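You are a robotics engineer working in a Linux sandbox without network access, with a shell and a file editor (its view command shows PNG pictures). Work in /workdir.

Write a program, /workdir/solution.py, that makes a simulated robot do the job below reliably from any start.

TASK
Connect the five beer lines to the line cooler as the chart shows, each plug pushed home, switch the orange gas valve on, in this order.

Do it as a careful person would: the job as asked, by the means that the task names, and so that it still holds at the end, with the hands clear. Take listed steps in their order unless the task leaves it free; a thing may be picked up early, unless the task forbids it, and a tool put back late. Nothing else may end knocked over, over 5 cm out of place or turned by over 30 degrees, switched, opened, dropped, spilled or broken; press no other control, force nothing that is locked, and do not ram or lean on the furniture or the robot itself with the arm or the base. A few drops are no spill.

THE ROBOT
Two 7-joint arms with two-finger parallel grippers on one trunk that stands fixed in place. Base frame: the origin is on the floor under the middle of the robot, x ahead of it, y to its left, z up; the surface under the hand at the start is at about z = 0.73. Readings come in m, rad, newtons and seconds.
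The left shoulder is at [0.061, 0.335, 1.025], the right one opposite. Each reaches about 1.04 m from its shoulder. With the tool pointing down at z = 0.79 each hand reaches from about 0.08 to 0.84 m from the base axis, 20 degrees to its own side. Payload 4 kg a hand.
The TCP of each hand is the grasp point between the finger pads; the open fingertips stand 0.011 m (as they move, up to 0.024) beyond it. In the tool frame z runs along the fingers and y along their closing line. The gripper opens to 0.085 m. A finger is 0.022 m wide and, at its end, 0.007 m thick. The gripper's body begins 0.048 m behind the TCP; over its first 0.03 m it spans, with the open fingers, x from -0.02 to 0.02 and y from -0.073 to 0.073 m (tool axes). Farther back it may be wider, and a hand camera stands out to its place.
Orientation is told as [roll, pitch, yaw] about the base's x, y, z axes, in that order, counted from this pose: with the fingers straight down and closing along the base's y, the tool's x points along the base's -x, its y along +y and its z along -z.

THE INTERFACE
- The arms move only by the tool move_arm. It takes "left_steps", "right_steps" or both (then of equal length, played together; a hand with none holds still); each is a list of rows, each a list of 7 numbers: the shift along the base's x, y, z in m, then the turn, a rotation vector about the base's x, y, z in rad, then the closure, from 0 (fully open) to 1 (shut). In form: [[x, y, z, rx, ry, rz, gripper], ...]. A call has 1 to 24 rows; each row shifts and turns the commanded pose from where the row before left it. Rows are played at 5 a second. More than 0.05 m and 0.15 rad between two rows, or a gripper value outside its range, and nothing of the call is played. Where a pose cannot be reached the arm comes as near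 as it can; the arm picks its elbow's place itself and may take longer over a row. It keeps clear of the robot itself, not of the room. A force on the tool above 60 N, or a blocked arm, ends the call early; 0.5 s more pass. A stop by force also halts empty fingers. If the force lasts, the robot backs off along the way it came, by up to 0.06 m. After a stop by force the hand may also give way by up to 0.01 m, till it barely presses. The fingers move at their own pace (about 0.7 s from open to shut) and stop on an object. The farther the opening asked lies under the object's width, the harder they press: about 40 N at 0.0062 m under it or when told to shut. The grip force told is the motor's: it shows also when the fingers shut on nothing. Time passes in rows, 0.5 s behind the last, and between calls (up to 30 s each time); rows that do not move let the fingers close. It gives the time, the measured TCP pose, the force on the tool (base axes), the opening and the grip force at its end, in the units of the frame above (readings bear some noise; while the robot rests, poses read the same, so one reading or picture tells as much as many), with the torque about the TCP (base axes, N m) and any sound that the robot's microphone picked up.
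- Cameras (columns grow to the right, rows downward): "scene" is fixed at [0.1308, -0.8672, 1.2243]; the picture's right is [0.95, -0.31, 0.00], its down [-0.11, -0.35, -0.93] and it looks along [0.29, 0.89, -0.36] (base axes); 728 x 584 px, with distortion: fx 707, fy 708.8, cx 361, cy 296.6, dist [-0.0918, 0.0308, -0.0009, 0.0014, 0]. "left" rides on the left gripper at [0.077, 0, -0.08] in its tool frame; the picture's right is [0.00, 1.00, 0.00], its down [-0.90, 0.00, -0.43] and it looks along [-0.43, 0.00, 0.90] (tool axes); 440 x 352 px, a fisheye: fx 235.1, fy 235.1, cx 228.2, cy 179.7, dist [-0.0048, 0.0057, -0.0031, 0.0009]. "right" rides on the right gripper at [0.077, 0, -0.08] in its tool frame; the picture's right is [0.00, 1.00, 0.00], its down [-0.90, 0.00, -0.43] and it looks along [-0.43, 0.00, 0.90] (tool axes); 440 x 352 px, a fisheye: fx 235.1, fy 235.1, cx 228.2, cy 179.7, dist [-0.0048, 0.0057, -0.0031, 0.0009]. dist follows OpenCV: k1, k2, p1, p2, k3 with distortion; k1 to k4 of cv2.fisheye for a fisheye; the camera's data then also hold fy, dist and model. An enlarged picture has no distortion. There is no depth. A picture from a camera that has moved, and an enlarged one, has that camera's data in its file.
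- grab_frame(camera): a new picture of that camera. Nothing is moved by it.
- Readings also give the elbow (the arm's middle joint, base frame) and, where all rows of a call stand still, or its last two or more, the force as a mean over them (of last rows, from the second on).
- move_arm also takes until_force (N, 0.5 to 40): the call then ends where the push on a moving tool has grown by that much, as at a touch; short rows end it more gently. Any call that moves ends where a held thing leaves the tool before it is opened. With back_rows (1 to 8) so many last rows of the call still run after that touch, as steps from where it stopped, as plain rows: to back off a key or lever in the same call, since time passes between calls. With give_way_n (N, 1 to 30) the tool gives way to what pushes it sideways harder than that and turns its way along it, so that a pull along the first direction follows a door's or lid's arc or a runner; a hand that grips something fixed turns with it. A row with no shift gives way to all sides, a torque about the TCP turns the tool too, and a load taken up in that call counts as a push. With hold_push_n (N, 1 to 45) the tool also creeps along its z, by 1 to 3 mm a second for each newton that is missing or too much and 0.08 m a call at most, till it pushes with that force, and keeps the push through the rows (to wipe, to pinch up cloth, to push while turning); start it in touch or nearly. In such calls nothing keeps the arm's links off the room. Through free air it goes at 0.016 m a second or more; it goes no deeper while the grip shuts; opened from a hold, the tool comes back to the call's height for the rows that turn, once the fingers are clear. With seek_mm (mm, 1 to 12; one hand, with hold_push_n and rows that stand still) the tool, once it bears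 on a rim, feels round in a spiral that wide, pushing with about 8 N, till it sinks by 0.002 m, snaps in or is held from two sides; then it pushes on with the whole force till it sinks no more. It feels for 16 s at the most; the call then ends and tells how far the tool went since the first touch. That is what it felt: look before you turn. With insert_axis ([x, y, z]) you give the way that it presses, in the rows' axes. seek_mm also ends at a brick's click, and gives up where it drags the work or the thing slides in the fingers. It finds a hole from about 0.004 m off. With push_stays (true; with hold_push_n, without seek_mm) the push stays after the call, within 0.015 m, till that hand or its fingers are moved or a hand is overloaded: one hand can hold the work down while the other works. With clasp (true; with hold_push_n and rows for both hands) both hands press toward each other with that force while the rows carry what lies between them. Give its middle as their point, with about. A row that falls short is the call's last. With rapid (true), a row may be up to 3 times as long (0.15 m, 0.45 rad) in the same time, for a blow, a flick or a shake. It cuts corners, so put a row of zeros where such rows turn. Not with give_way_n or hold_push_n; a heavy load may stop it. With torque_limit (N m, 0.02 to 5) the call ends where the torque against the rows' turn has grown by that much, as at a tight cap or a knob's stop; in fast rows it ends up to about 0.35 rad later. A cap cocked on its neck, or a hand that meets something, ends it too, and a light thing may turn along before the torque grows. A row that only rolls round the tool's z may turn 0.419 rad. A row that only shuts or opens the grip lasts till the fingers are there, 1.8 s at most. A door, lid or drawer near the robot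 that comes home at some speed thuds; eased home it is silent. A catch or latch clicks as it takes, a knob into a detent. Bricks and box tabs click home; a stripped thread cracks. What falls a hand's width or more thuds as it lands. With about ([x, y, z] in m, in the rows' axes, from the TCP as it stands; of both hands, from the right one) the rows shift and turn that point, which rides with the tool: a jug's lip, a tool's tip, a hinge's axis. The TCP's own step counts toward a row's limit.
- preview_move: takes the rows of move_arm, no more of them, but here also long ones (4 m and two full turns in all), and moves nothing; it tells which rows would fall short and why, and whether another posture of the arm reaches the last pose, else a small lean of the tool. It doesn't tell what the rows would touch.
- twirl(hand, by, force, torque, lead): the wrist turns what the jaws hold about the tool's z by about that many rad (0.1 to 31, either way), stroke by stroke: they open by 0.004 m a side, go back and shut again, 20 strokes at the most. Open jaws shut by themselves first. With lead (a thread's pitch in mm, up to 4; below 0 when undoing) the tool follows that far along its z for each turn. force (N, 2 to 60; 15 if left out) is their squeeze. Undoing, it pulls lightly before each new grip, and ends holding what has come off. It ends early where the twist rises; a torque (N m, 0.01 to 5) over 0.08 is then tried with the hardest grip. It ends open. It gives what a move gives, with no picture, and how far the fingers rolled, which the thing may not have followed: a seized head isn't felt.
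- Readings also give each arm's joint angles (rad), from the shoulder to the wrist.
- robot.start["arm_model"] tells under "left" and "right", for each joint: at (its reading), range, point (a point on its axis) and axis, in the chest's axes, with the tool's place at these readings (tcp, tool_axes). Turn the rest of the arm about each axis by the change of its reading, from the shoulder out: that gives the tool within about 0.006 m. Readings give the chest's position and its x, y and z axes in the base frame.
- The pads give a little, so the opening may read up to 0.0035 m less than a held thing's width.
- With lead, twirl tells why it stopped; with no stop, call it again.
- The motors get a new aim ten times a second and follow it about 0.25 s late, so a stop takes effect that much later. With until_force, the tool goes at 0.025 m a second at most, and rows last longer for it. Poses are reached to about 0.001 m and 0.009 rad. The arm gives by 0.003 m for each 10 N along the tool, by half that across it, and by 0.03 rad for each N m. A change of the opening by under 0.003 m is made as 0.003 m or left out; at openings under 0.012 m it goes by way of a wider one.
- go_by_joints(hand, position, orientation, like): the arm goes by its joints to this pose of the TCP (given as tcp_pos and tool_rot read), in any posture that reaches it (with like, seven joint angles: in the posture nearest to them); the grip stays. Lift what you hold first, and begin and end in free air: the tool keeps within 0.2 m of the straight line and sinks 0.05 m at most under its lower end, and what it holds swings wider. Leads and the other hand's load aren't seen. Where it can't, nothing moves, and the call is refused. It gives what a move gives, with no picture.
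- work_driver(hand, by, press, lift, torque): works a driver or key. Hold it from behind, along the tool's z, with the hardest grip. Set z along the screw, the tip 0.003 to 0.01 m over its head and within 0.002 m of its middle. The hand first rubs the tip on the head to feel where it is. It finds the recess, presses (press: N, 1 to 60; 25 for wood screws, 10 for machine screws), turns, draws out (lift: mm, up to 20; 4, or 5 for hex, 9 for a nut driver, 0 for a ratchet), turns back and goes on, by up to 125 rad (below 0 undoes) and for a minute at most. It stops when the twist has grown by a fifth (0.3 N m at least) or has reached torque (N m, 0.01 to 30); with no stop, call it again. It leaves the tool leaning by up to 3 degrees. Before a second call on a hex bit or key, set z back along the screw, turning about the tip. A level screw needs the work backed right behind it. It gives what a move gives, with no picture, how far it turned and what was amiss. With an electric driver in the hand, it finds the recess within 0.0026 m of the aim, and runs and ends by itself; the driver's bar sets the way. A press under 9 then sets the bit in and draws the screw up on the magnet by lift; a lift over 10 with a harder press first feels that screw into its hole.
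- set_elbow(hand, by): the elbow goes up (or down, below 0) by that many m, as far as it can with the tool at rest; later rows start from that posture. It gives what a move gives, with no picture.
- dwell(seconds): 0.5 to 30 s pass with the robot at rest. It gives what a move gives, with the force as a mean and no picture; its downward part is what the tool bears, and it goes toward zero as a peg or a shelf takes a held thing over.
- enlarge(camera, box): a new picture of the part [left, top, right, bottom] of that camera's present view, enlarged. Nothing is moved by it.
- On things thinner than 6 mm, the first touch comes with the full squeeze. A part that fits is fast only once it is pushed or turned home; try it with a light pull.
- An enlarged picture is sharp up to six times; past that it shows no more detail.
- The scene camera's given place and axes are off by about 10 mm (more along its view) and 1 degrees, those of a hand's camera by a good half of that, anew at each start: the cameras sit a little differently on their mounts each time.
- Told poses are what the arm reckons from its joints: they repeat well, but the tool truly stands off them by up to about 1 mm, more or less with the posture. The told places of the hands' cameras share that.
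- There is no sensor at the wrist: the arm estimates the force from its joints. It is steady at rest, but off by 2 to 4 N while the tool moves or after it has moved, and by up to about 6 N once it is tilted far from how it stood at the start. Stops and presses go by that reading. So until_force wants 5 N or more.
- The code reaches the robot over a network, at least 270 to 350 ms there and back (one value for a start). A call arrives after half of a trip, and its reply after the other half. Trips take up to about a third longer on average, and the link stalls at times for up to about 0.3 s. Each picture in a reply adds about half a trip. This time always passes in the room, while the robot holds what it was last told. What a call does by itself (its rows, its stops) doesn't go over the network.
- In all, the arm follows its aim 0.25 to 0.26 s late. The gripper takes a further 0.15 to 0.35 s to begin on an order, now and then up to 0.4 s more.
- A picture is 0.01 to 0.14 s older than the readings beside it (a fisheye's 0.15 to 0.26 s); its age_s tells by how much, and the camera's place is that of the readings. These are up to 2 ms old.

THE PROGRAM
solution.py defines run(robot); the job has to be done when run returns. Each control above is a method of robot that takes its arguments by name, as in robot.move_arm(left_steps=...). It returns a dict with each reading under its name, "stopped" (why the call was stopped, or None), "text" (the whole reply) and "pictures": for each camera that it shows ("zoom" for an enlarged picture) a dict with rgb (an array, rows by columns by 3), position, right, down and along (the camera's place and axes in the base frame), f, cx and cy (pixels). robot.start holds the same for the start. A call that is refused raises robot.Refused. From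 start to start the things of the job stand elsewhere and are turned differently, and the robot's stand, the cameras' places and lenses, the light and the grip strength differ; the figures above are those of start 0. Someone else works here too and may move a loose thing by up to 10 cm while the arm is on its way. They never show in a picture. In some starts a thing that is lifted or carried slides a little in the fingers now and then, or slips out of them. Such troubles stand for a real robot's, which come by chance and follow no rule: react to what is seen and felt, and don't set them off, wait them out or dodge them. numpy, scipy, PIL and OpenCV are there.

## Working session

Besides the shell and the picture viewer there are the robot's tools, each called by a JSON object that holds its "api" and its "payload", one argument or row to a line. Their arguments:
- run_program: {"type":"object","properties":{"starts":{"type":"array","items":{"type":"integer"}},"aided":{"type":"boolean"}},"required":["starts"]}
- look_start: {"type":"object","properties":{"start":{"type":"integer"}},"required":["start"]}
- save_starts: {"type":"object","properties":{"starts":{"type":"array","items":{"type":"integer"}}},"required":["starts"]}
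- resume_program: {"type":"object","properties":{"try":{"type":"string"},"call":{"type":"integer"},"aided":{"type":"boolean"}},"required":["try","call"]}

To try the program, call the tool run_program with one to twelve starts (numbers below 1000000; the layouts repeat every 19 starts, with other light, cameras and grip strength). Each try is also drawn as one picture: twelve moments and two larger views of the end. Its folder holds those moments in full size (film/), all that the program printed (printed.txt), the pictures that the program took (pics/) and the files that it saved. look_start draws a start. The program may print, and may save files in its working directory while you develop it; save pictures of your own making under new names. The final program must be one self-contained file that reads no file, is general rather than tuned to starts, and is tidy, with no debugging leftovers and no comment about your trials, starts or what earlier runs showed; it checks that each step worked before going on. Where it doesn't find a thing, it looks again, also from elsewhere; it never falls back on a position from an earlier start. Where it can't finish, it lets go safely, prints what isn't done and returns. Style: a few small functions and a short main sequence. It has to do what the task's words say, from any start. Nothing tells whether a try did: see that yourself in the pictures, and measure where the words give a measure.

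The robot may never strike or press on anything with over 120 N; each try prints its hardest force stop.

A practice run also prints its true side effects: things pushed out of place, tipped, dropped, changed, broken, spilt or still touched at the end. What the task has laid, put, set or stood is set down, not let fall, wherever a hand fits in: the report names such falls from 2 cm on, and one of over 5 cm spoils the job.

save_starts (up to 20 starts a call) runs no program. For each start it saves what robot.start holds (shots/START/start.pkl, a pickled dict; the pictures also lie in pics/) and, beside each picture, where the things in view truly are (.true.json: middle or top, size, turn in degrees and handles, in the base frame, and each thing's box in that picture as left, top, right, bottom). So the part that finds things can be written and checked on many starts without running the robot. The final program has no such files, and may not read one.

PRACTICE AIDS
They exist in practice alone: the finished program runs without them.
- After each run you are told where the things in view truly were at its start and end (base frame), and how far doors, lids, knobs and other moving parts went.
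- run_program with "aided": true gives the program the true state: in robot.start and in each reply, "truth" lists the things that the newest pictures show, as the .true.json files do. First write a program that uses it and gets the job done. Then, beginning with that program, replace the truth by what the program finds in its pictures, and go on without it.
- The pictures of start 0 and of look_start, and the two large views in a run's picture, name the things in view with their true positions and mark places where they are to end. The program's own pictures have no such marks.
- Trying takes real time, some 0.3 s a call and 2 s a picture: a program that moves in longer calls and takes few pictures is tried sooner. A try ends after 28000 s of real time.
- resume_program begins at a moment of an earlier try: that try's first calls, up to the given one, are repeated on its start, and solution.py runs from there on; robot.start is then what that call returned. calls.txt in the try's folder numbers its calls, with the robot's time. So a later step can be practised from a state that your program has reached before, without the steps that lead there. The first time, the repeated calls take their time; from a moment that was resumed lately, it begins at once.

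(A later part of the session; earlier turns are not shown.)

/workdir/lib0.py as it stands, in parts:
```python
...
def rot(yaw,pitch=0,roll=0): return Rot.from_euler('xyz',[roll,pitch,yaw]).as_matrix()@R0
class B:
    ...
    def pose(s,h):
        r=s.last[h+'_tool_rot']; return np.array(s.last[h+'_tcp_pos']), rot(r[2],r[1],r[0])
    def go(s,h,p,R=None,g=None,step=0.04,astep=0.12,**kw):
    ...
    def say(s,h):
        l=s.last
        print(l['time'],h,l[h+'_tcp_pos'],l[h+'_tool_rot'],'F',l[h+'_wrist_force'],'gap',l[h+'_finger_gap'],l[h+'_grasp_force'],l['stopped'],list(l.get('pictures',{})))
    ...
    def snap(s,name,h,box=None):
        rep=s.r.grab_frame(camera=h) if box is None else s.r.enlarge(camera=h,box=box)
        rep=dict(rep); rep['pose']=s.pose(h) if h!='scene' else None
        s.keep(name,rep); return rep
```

{"api": "run_program", "payload": {
  "starts": [0],
  "aided": true
}}

```text
start 0: the program ran to its end; ended at 41 s after 30 calls; force stops 0; side effects: none; picture: runs/003_start0/film.png
truly, at the start (base frame, m): yellow line middle [0.392, 0.254, 0.733]; yellow plug middle [0.349, 0.398, 0.737], turned -154.0 degrees; yellow plug middle [0.382, 0.412, 0.737], turned 28.0 degrees; red line middle [0.312, -0.253, 0.728]; red plug middle [0.38, -0.111, 0.737], turned -34.0 degrees; red plug middle [0.41, -0.131, 0.737], turned -33.0 degrees; blue line middle [0.494, 0.179, 0.734]; blue plug middle [0.509, 0.333, 0.737], turned 166.0 degrees; blue plug middle [0.543, 0.33, 0.737], turned 163.0 degrees; green line middle [0.463, -0.182, 0.733]; green plug middle [0.469, -0.024, 0.739], turned 115.0 degrees; green plug middle [0.511, -0.031, 0.737], turned -4.0 degrees; purple line middle [0.474, 0.11, 0.735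]; purple plug middle [0.427, 0.265, 0.737], turned -166.0 degrees; purple plug middle [0.46, 0.262, 0.738], turned -59.0 degrees; orange gas valve middle [0.472, -0.361, 0.784], turned to 0.0 degrees (shut 0.0, open 90.0)
truly, at the end (base frame, m): yellow line middle [0.392, 0.254, 0.733]; yellow plug middle [0.349, 0.398, 0.737], turned -154.0 degrees; yellow plug middle [0.382, 0.412, 0.737], turned 28.0 degrees; red line middle [0.312, -0.253, 0.728]; red plug middle [0.38, -0.111, 0.737], turned -34.0 degrees; red plug middle [0.41, -0.131, 0.737], turned -33.0 degrees; blue line middle [0.494, 0.179, 0.734]; blue plug middle [0.509, 0.333, 0.737], turned 166.0 degrees; blue plug middle [0.543, 0.33, 0.737], turned 163.0 degrees; green line middle [0.463, -0.182, 0.733]; green plug middle [0.469, -0.024, 0.739], turned 115.0 degrees; green plug middle [0.511, -0.031, 0.737], turned -4.0 degrees; purple line middle [0.474, 0.11, 0.735]; purple plug middle [0.427, 0.265, 0.737], turned -166.0 degrees; purple plug middle [0.46, 0.262, 0.738], turned -59.0 degrees; orange gas valve middle [0.472, -0.361, 0.784], turned to 0.0 degrees (shut 0.0, open 90.0)
truly, parts that move: orange gas valve turns from 0 (shut) to 90 (open) degrees: 0 at the start, 0 to 0 on the way, 0 at the end
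2.2 left [0.4512, 0.1701, 0.9001] [0.0, -0.443, 0.004] F [-0.7, 2.6, 0.9] gap 0.0852 0.1 None []
time: 2.2
left_tcp_pos: [0.4512, 0.1701, 0.9001]
left_tool_rot: [0.0, -0.443, 0.004]
left_wrist_force: [-0.7, 2.6, 0.9]
left_ft_torque: [-0.26, -0.17, 0.0]
left_finger_gap: 0.0852
left_grasp_force: 0.1
left_joint angles: [0.534, 0.274, -0.023, 2.217, 0.738, 0.354, 1.923]
left_elbow: [0.161, 0.2771, 1.4299]
right_tcp_pos: [0.3883, -0.2464, 1.1387]
right_tool_rot: [0.0, -0.002, 0.0]
right_wrist_force: [-0.2, -0.2, 0.0]
right_ft_torque: [-0.01, -0.01, -0.02]
right_finger_gap: 0.0852
right_grasp_force: 0.1
right_joint angles: [-0.841, 0.41, -1.609, 1.475, 0.412, 1.674, 2.416]
right_elbow: [0.1589, -0.4589, 1.4129]
left joints allow a turn about the tool's z of: [1.396, -6.283]
chest position: [0.0, 0.0001, 1.0247]
chest axes: [[1.0, 0.0, 0.0], [0.0, 1.0, 0.0], [0.0, 0.0, 1.0]]
taken dict_keys(['stopped', 'text', 'taken', 'truth', 'pictures', 'pose'])
1.72 times; it has an f, cx and cy of its own {'position': array([0.3466, 0.1692, 0.9392]), 'right': array([-0.0044,  1.    , -0.0035]), 'down': array([0.6237, 0.0054, 0.7816]), 'along': array([ 0.7816,  0.0012, -0.6238]), 'f': 404.7, 'cx': 239.1, 'cy': 245.8, 'age_s': 0.212, 'rgb': (440, 440, 3)}
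4.8 left [0.499, 0.1709, 0.8195] [-0.002, -0.454, -0.003] F [0.5, 1.4, -0.1] gap 0.0852 0.0 None []
7.8 left [0.4796, 0.2498, 0.8305] [0.004, -0.454, -0.501] F [-0.4, 0.4, 1.8] gap 0.0852 0.1 None []
11.5 left [0.48, 0.0884, 0.8292] [-0.002, -0.45, 0.502] F [1.5, -0.7, -0.4] gap 0.0852 0.1 None []
17.3 left [0.3509, 0.4005, 1.0507] [-0.002, -0.003, -0.003] F [2.4, -2.1, -0.6] gap 0.0852 0.1 None []
19.7 right [0.4502, -0.1593, 0.8995] [0.0, -0.45, 0.003] F [-2.1, 0.5, -0.4] gap 0.0852 0.0 None []
22.4 right [0.4999, -0.1605, 0.8199] [0.0, -0.447, -0.004] F [-3.1, -0.8, 0.2] gap 0.0852 0.0 None []
25.5 right [0.4798, -0.0799, 0.8304] [0.0, -0.454, -0.499] F [-2.4, 0.0, 0.6] gap 0.0852 0.0 None []
29.5 right [0.4796, -0.2404, 0.8303] [0.0, -0.445, 0.503] F [-1.4, 0.1, -1.7] gap 0.0852 0.1 None []
35.3 right [0.3495, -0.3999, 1.051] [0.004, -0.009, -0.001] F [-1.4, -0.1, 0.4] gap 0.0852 0.1 None []
39.6 left [0.3502, 0.3994, 0.801] [0.0, -0.293, 1.995] F [1.5, 2.0, -1.0] gap 0.0852 0.0 None []
```

```bash
cd /workdir/runs/003_start0; ls . ; cat calls.txt | head -8; python3 -c "
import pickle,cv2,numpy as np
def im(n):
    p=list(pickle.load(open(n+'.pkl','rb'))['pictures'].values())[0]
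    a=p['rgb'][::-1,::-1,::-1] if n[0]!='s' else p['rgb'][...,::-1]
    o=np.zeros((440,440,3),np.uint8); a=cv2.resize(a,(440,440)) if a.shape[0]>440 else a; o[:a.shape[0],:a.shape[1]]=a; return o
cv2.imwrite('/workdir/v/a.png',np.vstack([np.hstack([im(n) for n in r]) for r in (['a1','z1','z5'],['a5','z8','s0'])]))
"
```

```text
a0.pkl
a1.pkl
a2.pkl
a3.pkl
a4.pkl
a5.pkl
a6.pkl
a7.pkl
a8.pkl
calls.txt
film
film.png
pics
printed.txt
s0.pkl
solution.py
z0.pkl
z1.pkl
z2.pkl
z3.pkl
z4.pkl
z5.pkl
z6.pkl
z7.pkl
z8.pkl
1 2.2 s move_arm
2 2.6 s grab_frame
3 3.1 s enlarge
4 4.8 s move_arm
5 5.1 s grab_frame
6 5.8 s enlarge
7 7.8 s move_arm
8 8.2 s grab_frame
```

View /workdir/v/a.png

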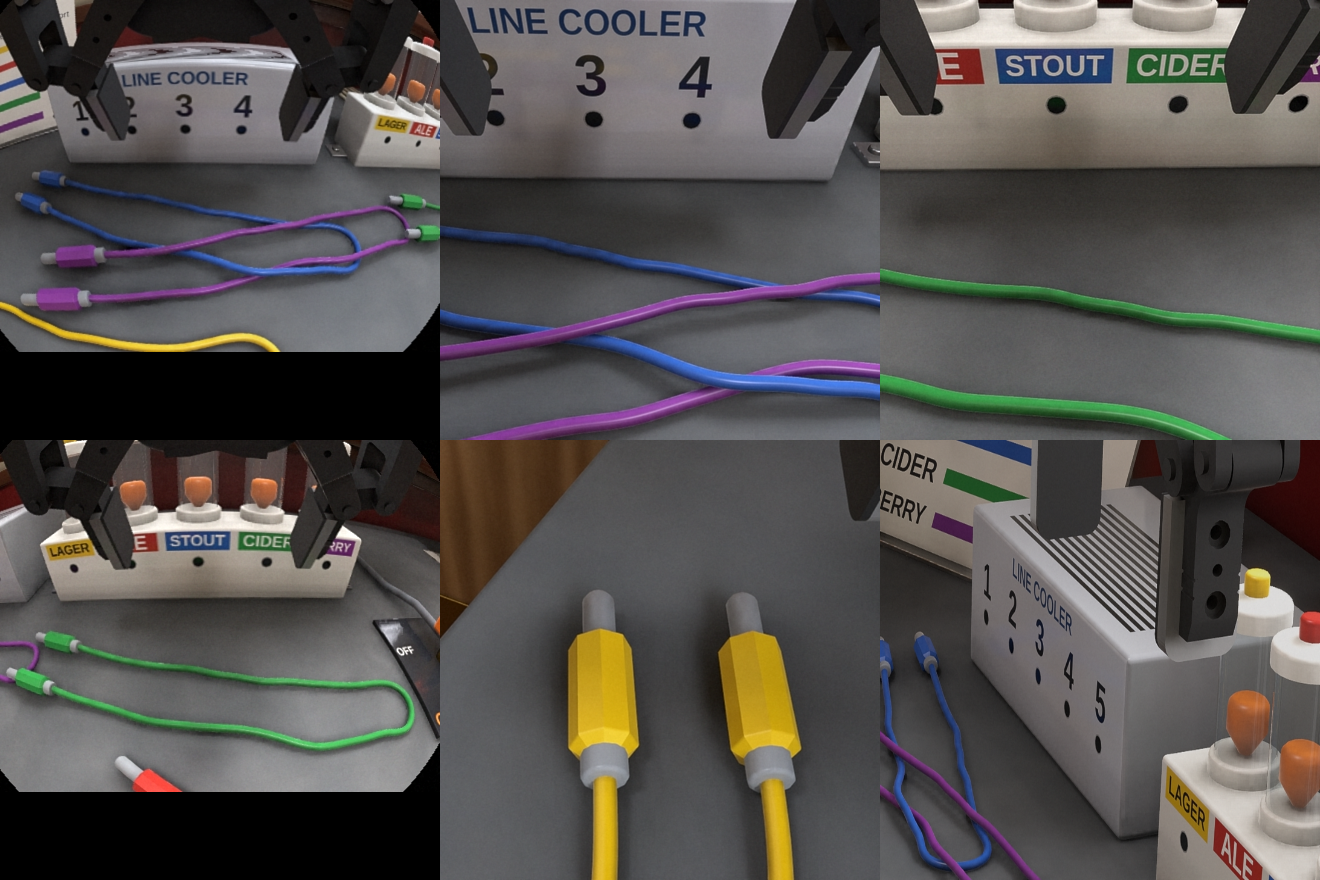

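```bash
cd /workdir; cat > cam0.py <<'EOF'
import numpy as np, cv2, pickle
from scipy.spatial.transform import Rotation as Rot
def axes(p): return np.array([p['right'],p['down'],p['along']],float)
def rays_cam(p,uv):
    uv=np.asarray(uv,float).reshape(-1,2)
    xy=(uv-[p['cx'],p['cy']])/[p['f'],p.get('fy',p['f'])]
    if p.get('model')=='fisheye':
        k=p['dist']; td=np.linalg.norm(xy,axis=1); t=td.copy()
        for _ in range(6): t=td/(1+k[0]*t**2+k[1]*t**4+k[2]*t**6+k[3]*t**8)
        return np.c_[xy*(np.sin(t)/np.maximum(td,1e-9))[:,None],np.cos(t)]
    d=np.c_[xy,np.ones(len(xy))]; return d/np.linalg.norm(d,axis=1)[:,None]
def proj_cam(p,c):
    if p.get('model')=='fisheye':
        k=p['dist']; r=np.hypot(c[...,0],c[...,1]); t=np.arctan2(r,c[...,2])
        s=t*(1+k[0]*t**2+k[1]*t**4+k[2]*t**6+k[3]*t**8)/np.maximum(r,1e-9)
    else: s=1/c[...,2]
    return np.stack([c[...,0]*s*p['f']+p['cx'],c[...,1]*s*p.get('fy',p['f'])+p['cy']],-1)
def load(n):
    return list(pickle.load(open(n+'.pkl','rb'))['pictures'].values())[0]
EOF
cat > t1.py <<'EOF'
from cam0 import *
from scipy.optimize import least_squares
from scipy import ndimage as ndi
def spots(p):
    g=cv2.cvtColor(p['rgb'],cv2.COLOR_RGB2GRAY).astype(np.float32)
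    bg=cv2.morphologyEx(g,cv2.MORPH_CLOSE,np.ones((25,25),np.uint8))
    d=1-g/np.maximum(bg,1)
    lab,n=ndi.label((d>0.5)&(bg>90)); out=[]
    for i,sl in enumerate(ndi.find_objects(lab)):
        m=lab[sl]==i+1; a=m.sum()
        if a<8 or a>500: continue
        v,u=np.nonzero(m); C=np.cov(np.c_[u,v].T)+np.eye(2)/12
        if a/(4*np.pi*np.sqrt(np.linalg.det(C)))<0.93: continue
        e=np.linalg.eigvalsh(C)
        if e[1]/e[0]>5: continue
        s2=tuple(slice(max(s.start-2,0),s.stop+2) for s in sl)
        w=np.clip(d[s2]-0.2,0,0.5); c=ndi.center_of_mass(w)
        out.append((c[1]+s2[1].start,c[0]+s2[0].start,2*np.sqrt(e[1])*2))
    return np.array(out)
for ks,y0,sp,z0 in (((0,1,2,3),0.17,0.045,0.775),((4,5,6,7),-0.16,0.055,0.77)):
    obs=[]
    for k in ks:
        for t in 'az':
            p=load(f'runs/003_start0/{t}{k}'); s=spots(p)
            d=rays_cam(p,s[:,:2])@axes(p); tt=(0.59-p['position'][0])/d[:,0]; P=p['position']+d*tt[:,None]
            ok=(abs(P[:,2]-z0)<0.015)&(abs(P[:,1]-y0)<0.13)
            print(t,k,np.round(P[ok][:,1:],4).tolist(),np.round(s[ok,2]*tt[ok]/p['f'],4))
            for a,b in zip(s[ok],P[ok]): obs.append((p,a[:2],int(round((b[1]-y0)/sp))+2,t))
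    def res(x):
        H=x[6:21].reshape(5,3); r=[]
        for p,uv,i,t in obs:
            c=Rot.from_rotvec(x[3:6]).apply(axes(p)@(H[i]-p['position'])+x[:3])
            r+=list((proj_cam(p,c)-uv)*(1 if t=='z' else 1.7))
        return np.r_[r,x[:3]/0.01*0.3,x[3:6]/0.02*0.3]
    x0=np.r_[np.zeros(6),np.array([[0.59,y0+sp*(i-2),z0] for i in range(5)]).ravel()]
    s=least_squares(res,x0,loss='soft_l1',x_scale=0.001); print(np.round(s.x[:6],4)); print(np.round(s.x[6:].reshape(5,3),4)); print(np.round(s.fun,1))
EOF
python3 t1.py
```

```text
a 0 [] []
z 0 [] []
a 1 [] []
z 1 [[0.2435, 0.771]] [0.0081]
a 2 [[0.2883, 0.7686]] [0.0183]
z 2 [] []
a 3 [] []
z 3 [] []Traceback (most recent call last):
  File "/workdir/t1.py", line 36, in <module>
    s=least_squares(res,x0,loss='soft_l1',x_scale=0.001); print(np.round(s.x[:6],4)); print(np.round(s.x[6:].reshape(5,3),4)); print(np.round(s.fun,1))
    return func(*args, **kwargs)
    vector_fun = VectorFunction(
        fun_wrapped,
    ...<6 lines>...
        workers=workers
    )
    self._update_fun()
    ~~~~~~~~~~~~~~~~^^
    self.f = self.fun_wrapped(xp_copy(self.x))
             ~~~~~~~~~~~~~~~~^^^^^^^^^^^^^^^^^
    return np.atleast_1d(self.fun(x))
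                         ~~~~~~~~^^^
    return self.f(x, *self.args, **self.kwargs)
           ~~~~~~^^^^^^^^^^^^^^^^^^^^^^^^^^^^^^
  File "/workdir/t1.py", line 32, in res
    c=Rot.from_rotvec(x[3:6]).apply(axes(p)@(H[i]-p['position'])+x[:3])
                                             ~^^^
IndexError: index 5 is out of bounds for axis 0 with size 5
```

```bash
cd /workdir; sed -i 's/(bg>90)/(bg>40)/; s/(0.59-p/(X0-p/; s/\[0.59,y0/[X0,y0/; s/for ks,y0,sp,z0 in .*/for ks,y0,sp,z0,X0 in (((0,1,2,3),0.165,0.04,0.765,0.605),((4,5,6,7),-0.16,0.055,0.765,0.605)):/; s/<0.015)&/<0.02)\&/' t1.py; sed -i 's/            for a,b in zip(s\[ok\],P\[ok\]): obs.append(\(.*\))$/            for a,b in zip(s[ok],P[ok]):\n                if abs(b[1]-y0)<2.4*sp: obs.append(\1)/' t1.py; python3 t1.py
```

```text
a 0 [] []
z 0 [] []
a 1 [[0.1393, 0.7467], [0.2536, 0.748], [0.1962, 0.7473]] [0.0102 0.01   0.0099]
z 1 [[0.14, 0.7468], [0.1968, 0.7475], [0.2534, 0.7482], [0.2491, 0.7643]] [0.0107 0.0108 0.0113 0.0087]
a 2 [[0.2899, 0.7481], [0.2336, 0.7474], [0.1775, 0.7466], [0.1214, 0.7459]] [0.01   0.0104 0.0099 0.0095]
z 2 [[0.2908, 0.7486], [0.2348, 0.7479], [0.1787, 0.7472], [0.1228, 0.7466]] [0.012  0.0105 0.0106 0.0109]
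a 3 [] []
z 3 [[0.2752, 0.7454]] [0.0125]
[ 0.0011  0.0009  0.0052 -0.005  -0.0008 -0.001 ]
[[ 1.2396 -0.4137  1.06  ]
 [ 0.5774  0.142   0.7602]
 [ 0.4042  0.2881  0.8601]
 [ 0.446   0.1768  0.8315]
 [ 0.5762  0.2429  0.7626]]
[  0.6   0.1  -0.6   0.7   0.3   0.4  -0.5  -0.1  -0.3  -0.3  -0.3   0.5
   1.2 -25.7   0.9   0.2   0.2  -0.3   0.7   0.3  -0.8  -0.1  -0.2   0.2
  -0.7  -0.3   0.    0.    0.2  -0.1  -0.   -0. ]
a 4 [[-0.2123, 0.7483], [-0.1456, 0.7476], [-0.0782, 0.7469]] [0.0101 0.0107 0.0107]
z 4 [[-0.0774, 0.7472], [-0.2114, 0.7487], [-0.1447, 0.748], [-0.2773, 0.7495], [-0.144, 0.7704]] [0.0111 0.0106 0.0104 0.0117 0.0064]
a 5 [[-0.2826, 0.7544], [-0.2147, 0.754], [-0.1461, 0.7535]] [0.0106 0.0107 0.0109]
z 5 [[-0.0778, 0.753], [-0.1455, 0.7541], [-0.2141, 0.7545], [-0.2818, 0.755], [-0.1447, 0.7768], [-0.2107, 0.777], [-0.2332, 0.7793]] [0.0102 0.0109 0.0117 0.0138 0.0078 0.0084 0.0045]
a 6 [[-0.0964, 0.7536], [-0.1639, 0.754], [-0.2306, 0.7545]] [0.0104 0.0105 0.0104]
z 6 [[-0.0958, 0.7541], [-0.1632, 0.7546], [-0.2297, 0.7551], [-0.1619, 0.7772]] [0.0108 0.0111 0.012  0.008 ]
a 7 [[-0.2635, 0.7522], [-0.1944, 0.7516], [-0.1246, 0.751]] [0.0111 0.0104 0.0107]
z 7 [[-0.263, 0.7526], [-0.1939, 0.752], [-0.1239, 0.7515], [-0.1907, 0.775], [-0.0531, 0.7509], [-0.1233, 0.7743]] [0.0115 0.0108 0.0117 0.0081 0.0131 0.0085]
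[ 0.0031 -0.0007  0.0057  0.0061  0.0114  0.0047]
[[ 0.5769 -0.2728  0.7731]
 [ 0.5763 -0.2126  0.7732]
 [ 0.5764 -0.1521  0.7724]
 [ 0.6301 -0.1089  0.7431]
 [ 0.5749 -0.0923  0.7722]]
[  0.7   0.2   1.3   0.5 -33.6  10.3   0.   -0.1  -0.3  -0.2   0.3   0.1
  -0.3  -1.   -1.3 -23.8   0.7   0.6   0.4   1.7   0.9   1.9 -56.6  -1.1
   0.    1.1  -0.5   0.9  -0.2  -0.3  -3.1 -38.3  -0.3 -38.2  43.1 -42.3
   1.2   0.4   0.8   0.7  -0.    0.5   0.2  -0.   -0.1   0.2  -0.9   0.
  -0.5 -33.2   0.3   0.6   0.6   1.3   4.    0.9  -0.4  -0.2  -0.2   0.6
   3.3   0.2  -2.9 -35.7  -0.    0.1  -0.4 -32.8   0.1  -0.    0.2   0.1
   0.2   0.1]
```

```bash
cd /workdir; sed -i 's/for ks,y0,sp,z0,X0 in .*/for ks,y0,sp,z0,X0 in (((0,1,2,3),0.192,0.047,0.765,0.572),((4,5,6,7),-0.15,0.06,0.77,0.572)):/; s/<0.02)&/<0.008)\&/; s/^            print(t,k.*//' t1.py; python3 t1.py
```

```text
[0.0044 0.0038 0.0042 0.0037 0.0052 0.0136]
[[0.5764 0.0881 0.7602]
 [0.5761 0.1384 0.7601]
 [0.5759 0.1887 0.76  ]
 [0.5754 0.2392 0.7601]
 [0.5756 0.2894 0.7597]]
[ 1.  -0.2  1.   0.1  1.   0.5 -0.7 -0.  -0.6 -0.1 -0.6 -0.1 -0.1 -0.1
 -0.5 -0.1 -0.1 -0.   0.8  0.1 -0.2  0.2  0.4  0.1 -0.4 -0.2 -0.6 -0.2
  0.1 -0.   0.9  0.   1.1  0.2  0.9  0.2  0.8  0.3 -0.9 -0.2 -0.7 -0.1
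 -0.7 -0.1 -0.6 -0.2  0.   0.3  0.2  0.4  0.3  0.3 -0.1 -0.1 -0.2 -0.2
 -0.3 -0.2  0.2 -0.1  0.1  0.1  0.1  0.1  0.1  0.2]
[-0.0004 -0.001   0.0029 -0.0025  0.0167 -0.0117]
[[ 0.5765 -0.271   0.7692]
 [ 0.5764 -0.211   0.7692]
 [ 0.5766 -0.151   0.7692]
 [ 0.5769 -0.0911  0.7692]
 [ 0.5767 -0.0308  0.7695]]
[ 0.6  0.2  0.6  0.3  0.7  0.2  0.2  0.2 -0.7 -0.2 -0.3 -0.1 -0.4 -0.2
 -0.4 -0.2 -0.2 -0.  -0.1  0.5  0.6  0.6  0.2  0.4  0.1  0.4  1.7  0.3
 -0.8 -0.5 -0.7 -0.5 -0.3 -0.3  0.3 -0.   0.3  0.1  0.7  0.3  0.6  0.5
 -0.4 -0.4 -0.7 -0.3 -0.3 -0.3 -0.2 -0.1  0.4  0.3  0.5  0.3  0.7  0.5
 -0.3 -0.5 -0.3 -0.5 -0.3 -0.3 -0.6 -0.2 -0.  -0.   0.1 -0.   0.3 -0.2]
```

```bash
cd /workdir; cat > e2.py <<'EOF'
def short(r):
    print('   |'.join(l for l in r['text'].split('\n') if not any(l.startswith(k) for k in ('time','left_','right_','chest'))))
def run(robot):
    b=B(robot); h='left'
    for g in (0.3,0.5,0.6,0.7,0.75,0.8,0.65):
        b.go(h,b.pose(h)[0],g=g)
    b.go('right',(0.47,0.02,0.80),rot(1.35,-0.6))
    yaw=np.radians(116); a=np.array([np.cos(yaw),np.sin(yaw),0]); R=rot(yaw,-0.35)
    c=np.array([0.349,0.398,0.7375]); gp=c-a*0.008
    tcp=gp-R[:,2]*0.0205
    b.go(h,tcp+[0,0,0.04],R)
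    b.go(h,tcp,R); b.go(h,tcp,R)
    b.snap('g0',h,[168,180,288,300])
    b.go(h,tcp,R,g=1.0)
    b.snap('g1',h,[168,180,288,300])
    b.go(h,tcp+[0,0,0.06],R)
    R=rot(0,-0.35); hole=np.array([0.5757,0.2392,0.760]); a=np.array([1.,0,0])
    pre=hole-a*(0.034+0.010)-R[:,2]*0.0205
    b.go(h,pre+[-0.03,0,0.04],R)
    b.go(h,pre,R); b.go(h,pre,R)
    b.snap('p0',h,[168,180,288,300]); b.snap('q0','right'); b.snap('q1','right',[168,160,288,280])
    for i in range(14):
        r=b.go(h,b.pose(h)[0]+a*0.003,R,until_force=8); short(r)
        if r['stopped']: break
    b.snap('p1',h,[168,180,288,300]); b.snap('q2','right',[168,160,288,280])
    for f in (8,15,25,35,45):
        b.last=r=robot.move_arm(left_steps=[[0,0,0,0,0,0,1]]*5,hold_push_n=f,insert_axis=[1,0,0]); b.say(h); short(r)
    b.snap('p2',h,[168,180,288,300]); b.snap('q3','right',[168,160,288,280])
    b.go(h,b.pose(h)[0],g=0.7)
    b.go(h,b.pose(h)[0]+[-0.02,0,0.06])
    b.snap('p3',h); b.snap('q4','right',[168,160,288,280]); b.snap('s0','scene')
EOF
cat lib0.py e2.py > solution.py
```

```text
(no output)
```

{"api": "run_program", "payload": {
  "starts": [0]
}}

```text
start 0: the program ran to its end; ended at 66 s after 49 calls; force stops 0; side effects: none; picture: runs/004_start0/film.png
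truly, at the start (base frame, m): yellow line middle [0.392, 0.254, 0.733]; yellow plug middle [0.349, 0.398, 0.737], turned -154.0 degrees; yellow plug middle [0.382, 0.412, 0.737], turned 28.0 degrees; red line middle [0.312, -0.253, 0.728]; red plug middle [0.38, -0.111, 0.737], turned -34.0 degrees; red plug middle [0.41, -0.131, 0.737], turned -33.0 degrees; blue line middle [0.494, 0.179, 0.734]; blue plug middle [0.509, 0.333, 0.737], turned 166.0 degrees; blue plug middle [0.543, 0.33, 0.737], turned 163.0 degrees; green line middle [0.463, -0.182, 0.733]; green plug middle [0.469, -0.024, 0.739], turned 115.0 degrees; green plug middle [0.511, -0.031, 0.737], turned -4.0 degrees; purple line middle [0.474, 0.11, 0.735]; purple plug middle [0.427, 0.265, 0.737], turned -166.0 degrees; purple plug middle [0.46, 0.262, 0.738], turned -59.0 degrees; orange gas valve middle [0.472, -0.361, 0.784], turned to 0.0 degrees (shut 0.0, open 90.0)
truly, at the end (base frame, m): yellow line middle [0.394, 0.216, 0.735]; yellow plug middle [0.551, 0.242, 0.738], turned -180.0 degrees; yellow plug middle [0.384, 0.385, 0.738], turned 32.0 degrees; red line middle [0.312, -0.253, 0.728]; red plug middle [0.38, -0.111, 0.737], turned -34.0 degrees; red plug middle [0.41, -0.131, 0.737], turned -33.0 degrees; blue line middle [0.494, 0.179, 0.734]; blue plug middle [0.509, 0.333, 0.738], turned 166.0 degrees; blue plug middle [0.543, 0.33, 0.738], turned 29.0 degrees; green line middle [0.463, -0.182, 0.733]; green plug middle [0.469, -0.024, 0.739], turned 114.0 degrees; green plug middle [0.511, -0.031, 0.737], turned -4.0 degrees; purple line middle [0.474, 0.111, 0.735]; purple plug middle [0.427, 0.265, 0.738], turned -166.0 degrees; purple plug middle [0.459, 0.263,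 0.738], turned 6.0 degrees; orange gas valve middle [0.472, -0.361, 0.784], turned to 0.0 degrees (shut 0.0, open 90.0)
truly, parts that move: orange gas valve turns from 0 (shut) to 90 (open) degrees: 0 at the start, 0 to 0 on the way, 0 at the end
0.7785] [-0.004, -0.346, -0.004] F [-9.4, 1.1, 1.9] gap 0.0148 39.8 None []
left joints allow a turn about the tool's z of: [1.396, -6.283]
42.0 left [0.5368, 0.2392, 0.777] [0.002, -0.346, 0.0] F [-13.1, 0.8, 2.0] gap 0.0148 39.9 None []
left joints allow a turn about the tool's z of: [1.396, -6.283]
43.0 left [0.5372, 0.2393, 0.7766] [0.003, -0.337, 0.002] F [-18.1, 1.8, 2.1] gap 0.0148 40.1 None []
left joints allow a turn about the tool's z of: [1.396, -6.283]
44.1 left [0.5372, 0.2394, 0.7741] [-0.002, -0.343, 0.0] F [-20.1, 1.4, 2.4] gap 0.0148 39.8 None []
left joints allow a turn about the tool's z of: [1.571, -6.283]
45.3 left [0.5377, 0.2394, 0.7729] [0.0, -0.348, -0.004] F [-24.2, 0.3, 1.6] gap 0.0148 40.2 None []
left joints allow a turn about the tool's z of: [1.571, -6.283]
46.4 left [0.5382, 0.2391, 0.7716] [0.002, -0.344, 0.0] F [-27.6, -0.9, 1.3] gap 0.0148 39.9 None []
left joints allow a turn about the tool's z of: [1.571, -6.283]
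47.6 left [0.539, 0.2392, 0.7709] [0.002, -0.347, 0.0] F [-31.7, -1.0, 1.7] gap 0.0148 39.9 None []
left joints allow a turn about the tool's z of: [1.571, -6.283]
48.7 left [0.5399, 0.2391, 0.7699] [0.002, -0.342, 0.0] F [-35.0, -0.4, 1.0] gap 0.0148 40.2 None []
left joints allow a turn about the tool's z of: [1.571, -6.283]
49.8 left [0.542, 0.2395, 0.7681] [-0.003, -0.354, -0.002] F [-33.8, 0.5, -0.9] gap 0.0148 39.6 None []
left joints allow a turn about the tool's z of: [1.571, -6.283]
52.8 left [0.5415, 0.2392, 0.7744] [-0.007, -0.386, 0.002] F [-9.3, 1.3, -3.5] gap 0.0148 40.0 None []
left joints allow a turn about the tool's z of: [3.142, -6.283]
54.8 left [0.5415, 0.2392, 0.7746] [-0.007, -0.384, 0.002] F [-15.7, 1.8, -0.5] gap 0.0148 39.7 None []
left joints allow a turn about the tool's z of: [3.142, -6.283]
56.8 left [0.5416, 0.2391, 0.7747] [-0.007, -0.377, 0.002] F [-25.6, 1.8, 2.7] gap 0.0148 40.0 None []
left joints allow a turn about the tool's z of: [1.571, -6.283]
58.6 left [0.5459, 0.239, 0.769] [-0.004, -0.361, 0.002] F [-29.1, 1.1, -3.9] gap 0.0148 39.8 None []
left joints allow a turn about the tool's z of: [1.571, -6.283]
60.5 left [0.5581, 0.238, 0.7676] [-0.003, -0.351, -0.002] F [-34.6, 0.4, -1.9] gap 0.0148 40.0 None []
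left joints allow a turn about the tool's z of: [1.396, -6.283]
63.0 left [0.5587, 0.2394, 0.767] [-0.005, -0.351, 0.003] F [-31.7, 2.9, -3.8] gap 0.0256 0.1 None []
64.3 left [0.5575, 0.2389, 0.835] [-0.009, -0.388, 0.003] F [-3.8, 0.7, -4.1] gap 0.0252 0.6 None []
```

```bash
cd /workdir/runs/004_start0; grep -v "joints allow" printed.txt | head -22; cat > /workdir/mont.py <<'EOF'
import pickle,cv2,numpy as np,sys
def im(n,S):
    if n.endswith('.png'): a=cv2.imread(n)
    else:
        p=list(pickle.load(open(n+'.pkl','rb'))['pictures'].values())[0]
        a=p['rgb'][::-1,::-1,::-1] if n.split('/')[-1][0]!='s' else p['rgb'][...,::-1]
    k=S/max(a.shape[:2]); a=cv2.resize(np.ascontiguousarray(a),None,fx=k,fy=k,interpolation=cv2.INTER_AREA)
    o=np.zeros((S,S,3),np.uint8); o[:a.shape[0],:a.shape[1]]=a[:S,:S]; cv2.putText(o,n.split('/')[-1],(3,S-5),0,0.45,(255,255,255),1); return o
S=int(sys.argv[1]); C=int(sys.argv[2]); ims=[im(n,S) for n in sys.argv[3:]]
while len(ims)%C: ims.append(np.zeros_like(ims[0]))
cv2.imwrite('/workdir/v/a.png',np.vstack([np.hstack(ims[i:i+C]) for i in range(0,len(ims),C)]))
EOF
python3 /workdir/mont.py 330 4 g0 g1 p0 p1 p2 q1 q2 q3 q0 p3 q4 s0
```

```text
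1.2 left [0.4251, 0.1735, 1.1332] [0.002, 0.0, -0.002] F [0.1, 0.0, -0.1] gap 0.0592 0.0 None []
2.8 left [0.4251, 0.1735, 1.1333] [0.002, 0.0, -0.002] F [0.1, 0.0, 0.0] gap 0.0424 0.1 None []
4.2 left [0.4251, 0.1735, 1.1333] [0.002, 0.0, -0.002] F [0.0, 0.1, 0.0] gap 0.0344 0.1 None []
5.7 left [0.4251, 0.1735, 1.1333] [0.002, 0.0, -0.002] F [0.1, 0.0, 0.0] gap 0.0252 0.1 None []
7.4 left [0.4251, 0.1735, 1.1333] [0.002, 0.0, -0.002] F [0.1, 0.0, 0.0] gap 0.0212 0.0 None []
8.7 left [0.4251, 0.1735, 1.1333] [0.002, 0.0, -0.002] F [0.1, 0.0, 0.0] gap 0.0172 0.0 None []
10.3 left [0.4251, 0.1735, 1.1333] [0.002, 0.0, -0.002] F [0.0, 0.1, 0.0] gap 0.0304 0.1 None []
14.7 right [0.4715, 0.0192, 0.7998] [0.0, -0.601, 1.348] F [-1.3, -1.1, -0.9] gap 0.0852 0.0 None []
19.4 left [0.355, 0.3845, 0.7971] [0.002, -0.347, 2.027] F [2.2, 0.9, 0.1] gap 0.0304 0.0 None []
20.6 left [0.3553, 0.3845, 0.7557] [-0.003, -0.355, 2.02] F [2.4, 0.4, 0.1] gap 0.0304 0.1 None []
21.7 left [0.3563, 0.3845, 0.7575] [0.002, -0.346, 2.025] F [1.3, 0.1, 1.5] gap 0.0304 0.1 None []
23.9 left [0.3551, 0.3848, 0.7573] [-0.005, -0.353, 2.028] F [1.4, -0.1, 0.4] gap 0.0148 39.6 None []
25.7 left [0.3559, 0.3839, 0.8169] [0.002, -0.346, 2.025] F [1.3, 2.3, -1.3] gap 0.0148 39.7 None []
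30.0 left [0.4962, 0.24, 0.8179] [-0.004, -0.351, -0.002] F [2.1, 0.1, -0.3] gap 0.0148 39.8 None []
31.5 left [0.5235, 0.2387, 0.7794] [0.005, -0.355, -0.003] F [-0.3, 0.9, 1.0] gap 0.0148 39.7 None []
32.6 left [0.5244, 0.2392, 0.7791] [0.0, -0.342, -0.001] F [0.6, 2.4, 0.1] gap 0.0148 39.8 None []
35.3 left [0.5278, 0.239, 0.7795] [-0.004, -0.35, 0.0] F [-0.4, 1.5, 0.1] gap 0.0148 39.7 None []
36.4 left [0.5299, 0.2394, 0.779] [0.005, -0.353, -0.004] F [-0.7, 2.7, -0.3] gap 0.0148 39.8 None []
37.5 left [0.5335, 0.2387, 0.7792] [-0.003, -0.353, 0.005] F [1.0, -0.1, -0.6] gap 0.0148 40.5 None []
38.6 left [0.5362, 0.2397, 0.7793] [0.0, -0.344, 0.005] F [1.1, -0.4, 0.2] gap 0.0148 39.4 None []
39.7 left [0.5369, 0.2392, 0.7784] [0.007, -0.349, -0.005] F [-3.9, 1.0, 1.1] gap 0.0148 39.4 None []
40.8 left [0.537, 0.2395, 0.7785] [-0.004, -0.346, -0.004] F [-9.4, 1.1, 1.9] gap 0.0148 39.8 None []
```

View /workdir/v/a.png

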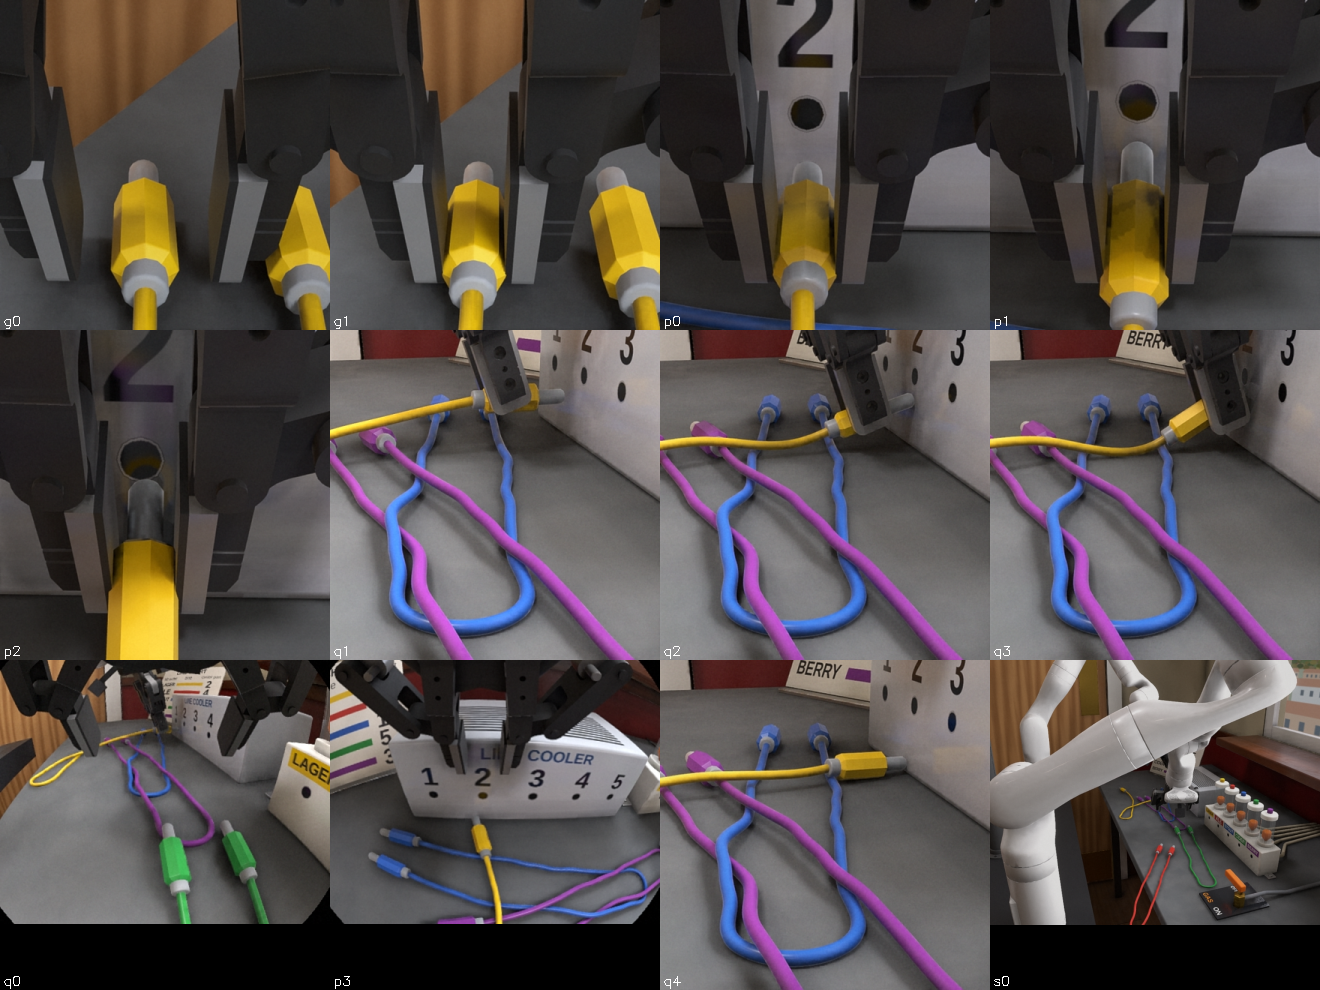

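```bash
cd /workdir; python3 - <<'EOF'
from cam0 import *
import pickle
cal={'left':np.array([0.0044,0.0038,0.0042,0.0037,0.0052,0.0136]),'right':np.array([-0.0004,-0.001,0.0029,-0.0025,0.0167,-0.0117])}
def proj(n,h,P):
    r=pickle.load(open('runs/004_start0/'+n+'.pkl','rb')); p=list(r['pictures'].values())[0]
    # zoom axes differ from the camera's own: calibration is in camera axes
    tcp,R=r['pose']
    Ac=np.array([[0,1,0],[-0.902,0,-0.431],[-0.431,0,0.902]])@R.T
    x=cal[h]; c=Rot.from_rotvec(x[3:]).apply((P-p['position'])@Ac.T+x[:3])@Ac@axes(p).T
    return p,proj_cam(p,c),tcp,R
out=[]
for n,h in (('g1','left'),('p0','left'),('q1','right')):
    r=pickle.load(open('runs/004_start0/'+('g1' if n=='g1' else 'p0')+'.pkl','rb')); tcp,R=r['pose']
    a=R@np.array([-np.cos(0.35),0,np.sin(0.35)]); gp=tcp+R[:,2]*0.0205
    P=np.array([[0.5757,0.2392,0.760],gp+a*0.034,gp+a*0.018,gp-a*0.012,gp-a*0.018])
    p,uv,_,_=proj(n,h,P); im=p['rgb'][...,::-1].copy(); print(p['f'],p['cx'],p['cy'],axes(p)@R)
    for q in uv: cv2.circle(im,(int(round(q[0])),int(round(q[1]))),2,(0,0,255),-1)
    out.append(im[::-1,::-1])
cv2.imwrite('v/a.png',np.hstack(out))
EOF
```

```text
764.7 220.6 -1.1 [[ 1.05233210e-04  9.99965345e-01 -4.56021172e-04]
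 [-9.03488681e-01 -5.03459016e-05 -4.28688804e-01]
 [-4.28709428e-01  4.45880794e-04  9.03424882e-01]]
764.7 220.6 -1.1 [[ 0.00104758  1.0000001   0.00175002]
 [-0.90250027  0.0018058  -0.43066856]
 [-0.43066944 -0.0010916   0.90250212]]
789.0 220.5 69.8 [[ 0.9193188   0.21932449 -0.32663025]
 [-0.39327806  0.49091005 -0.77732365]
 [-0.01004167  0.84319018  0.53760251]]
```

View /workdir/v/a.png

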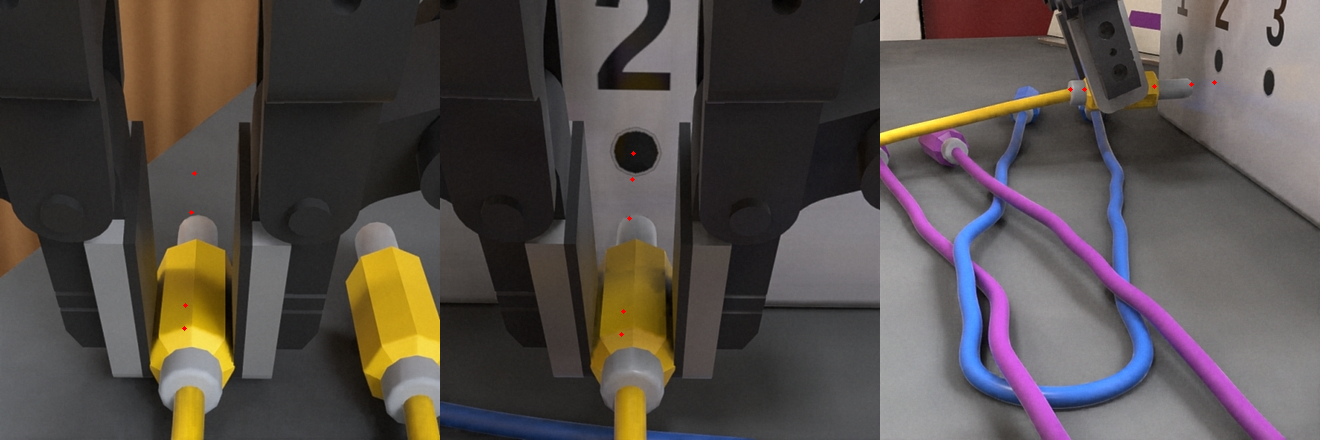

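```bash
cd /workdir; cat > lib0.py <<'EOF'
import numpy as np, pickle, cv2
from scipy.spatial.transform import Rotation as Rot
R0=np.diag([-1.,1,-1])
CAM=np.array([0.077,0,-0.08]); LOOK=np.array([-0.431,0,0.902])
def rot(yaw,pitch=0,roll=0): return Rot.from_euler('xyz',[roll,pitch,yaw]).as_matrix()@R0
class B:
    def __init__(s,robot):
        s.r=robot; s.last=robot.start; s.g={'left':0,'right':0}; s.n=0
        s.cmd={h:s.pose(h) for h in s.g}
    def pose(s,h):
        r=s.last[h+'_tool_rot']; return np.array(s.last[h+'_tcp_pos']), rot(r[2],r[1],r[0])
    def go(s,h,p=None,R=None,g=None,step=0.045,astep=0.14,still=0,**kw):
        p0,Rr=s.cmd[h]; R=Rr if R is None else R; p=p0 if p is None else np.array(p)
        if g is not None: s.g[h]=g
        d=p-p0; w=Rot.from_matrix(R@Rr.T).as_rotvec()
        n=int(max(1,np.ceil(np.linalg.norm(d)/step),np.ceil(np.linalg.norm(w)/astep)))
        rows=[[*map(float,d/n),*map(float,w/n),s.g[h]]]*n+[[0,0,0,0,0,0,s.g[h]]]*still
        s.cmd[h]=(p,R)
        for i in range(0,len(rows),24):
            s.last=s.r.move_arm(**{h+'_steps':rows[i:i+24]},**kw)
            if s.last['stopped']: break
        s.say(h)
        if s.last['stopped'] or 'hold_push_n' in kw: s.cmd[h]=s.pose(h)
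        return s.last
    def say(s,h):
        l=s.last; p,R=s.pose(h)
        print(l['time'],h[0],l[h+'_tcp_pos'],'e',np.round((p-s.cmd[h][0])*1000,1),np.round(Rot.from_matrix(R@s.cmd[h][1].T).as_rotvec(),3),'F',l[h+'_wrist_force'],l[h+'_ft_torque'],l[h+'_finger_gap'],l['stopped'] or '',
          '|'.join(x for x in l['text'].split('\n') if not any(x.startswith(k) for k in ('time','left_','right_','chest','left joints','right joints'))))
    def snap(s,name,h,box=None):
        rep=s.r.grab_frame(camera=h) if box is None else s.r.enlarge(camera=h,box=box)
        rep=dict(rep); rep['pose']=s.pose(h) if h!='scene' else None
        pickle.dump(rep,open(name+'.pkl','wb')); return rep
EOF
cat > e3.py <<'EOF'
def run(robot):
    b=B(robot); k=0
    for h,y in (('right',-0.15),('left',0.19)):
        T=np.array([0.576,y,0.77])
        for e,D in (((0,-0.15,0),0.24),((0,-0.8,0),0.18),((0.6,-0.5,0),0.2),((0,-0.5,0.5),0.2),((0,-0.5,-0.5),0.2),((-0.5,-0.5,0),0.2),((0,-0.35,0),0.17)):
            R=rot(*e); b.go(h,T-R@(LOOK*D+CAM),R); b.snap(f'c{k}',h); k+=1
        if h=='right': b.go('right',(0.47,0.02,0.80),rot(1.35,-0.6))
    h='left'
    b.go(h,(0.4,0.3,0.88),rot(1,-0.35),g=0.65)
    yaw=np.radians(116); a=np.array([np.cos(yaw),np.sin(yaw),0]); R=rot(yaw,-0.35)
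    c=np.array([0.349,0.398,0.7375]); gp=c-a*0.006
    tcp=gp-R[:,2]*0.0195
    b.go(h,tcp+[0,0,0.04],R)
    b.go(h,tcp,R)
    b.go(h,tcp,R,g=1.0)
    b.go(h,tcp+[0,0,0.06],R)
    R=rot(0,-0.35); hole=np.array([0.5757,0.2392,0.770]); a=np.array([1.,0,0])
    pre=hole-a*(0.032+0.006)-R[:,2]*0.0195
    b.go(h,pre+[-0.03,0,0.04],R)
    b.go(h,pre,R,still=2)
    b.snap('p0',h,[188,200,268,280]); b.snap('q1','right',[198,170,258,230])
    for i in range(12):
        r=b.go(h,b.cmd[h][0]+a*0.003,R,still=2)
        if r['left_wrist_force'][0]<-42: break
    b.snap('p1',h,[188,200,268,280]); b.snap('q2','right',[198,170,258,230])
    for i in range(14):
        r=b.go(h,b.cmd[h][0]-a*0.001,R,still=2)
        if r['left_wrist_force'][0]>4: break
    b.go(h,g=0.7)
    b.go(h,b.cmd[h][0]+[-0.02,0,0.06])
    b.snap('p3',h); b.snap('q4','right',[198,170,258,230])
EOF
cat lib0.py e3.py > solution.py
```

```text
(no output)
```

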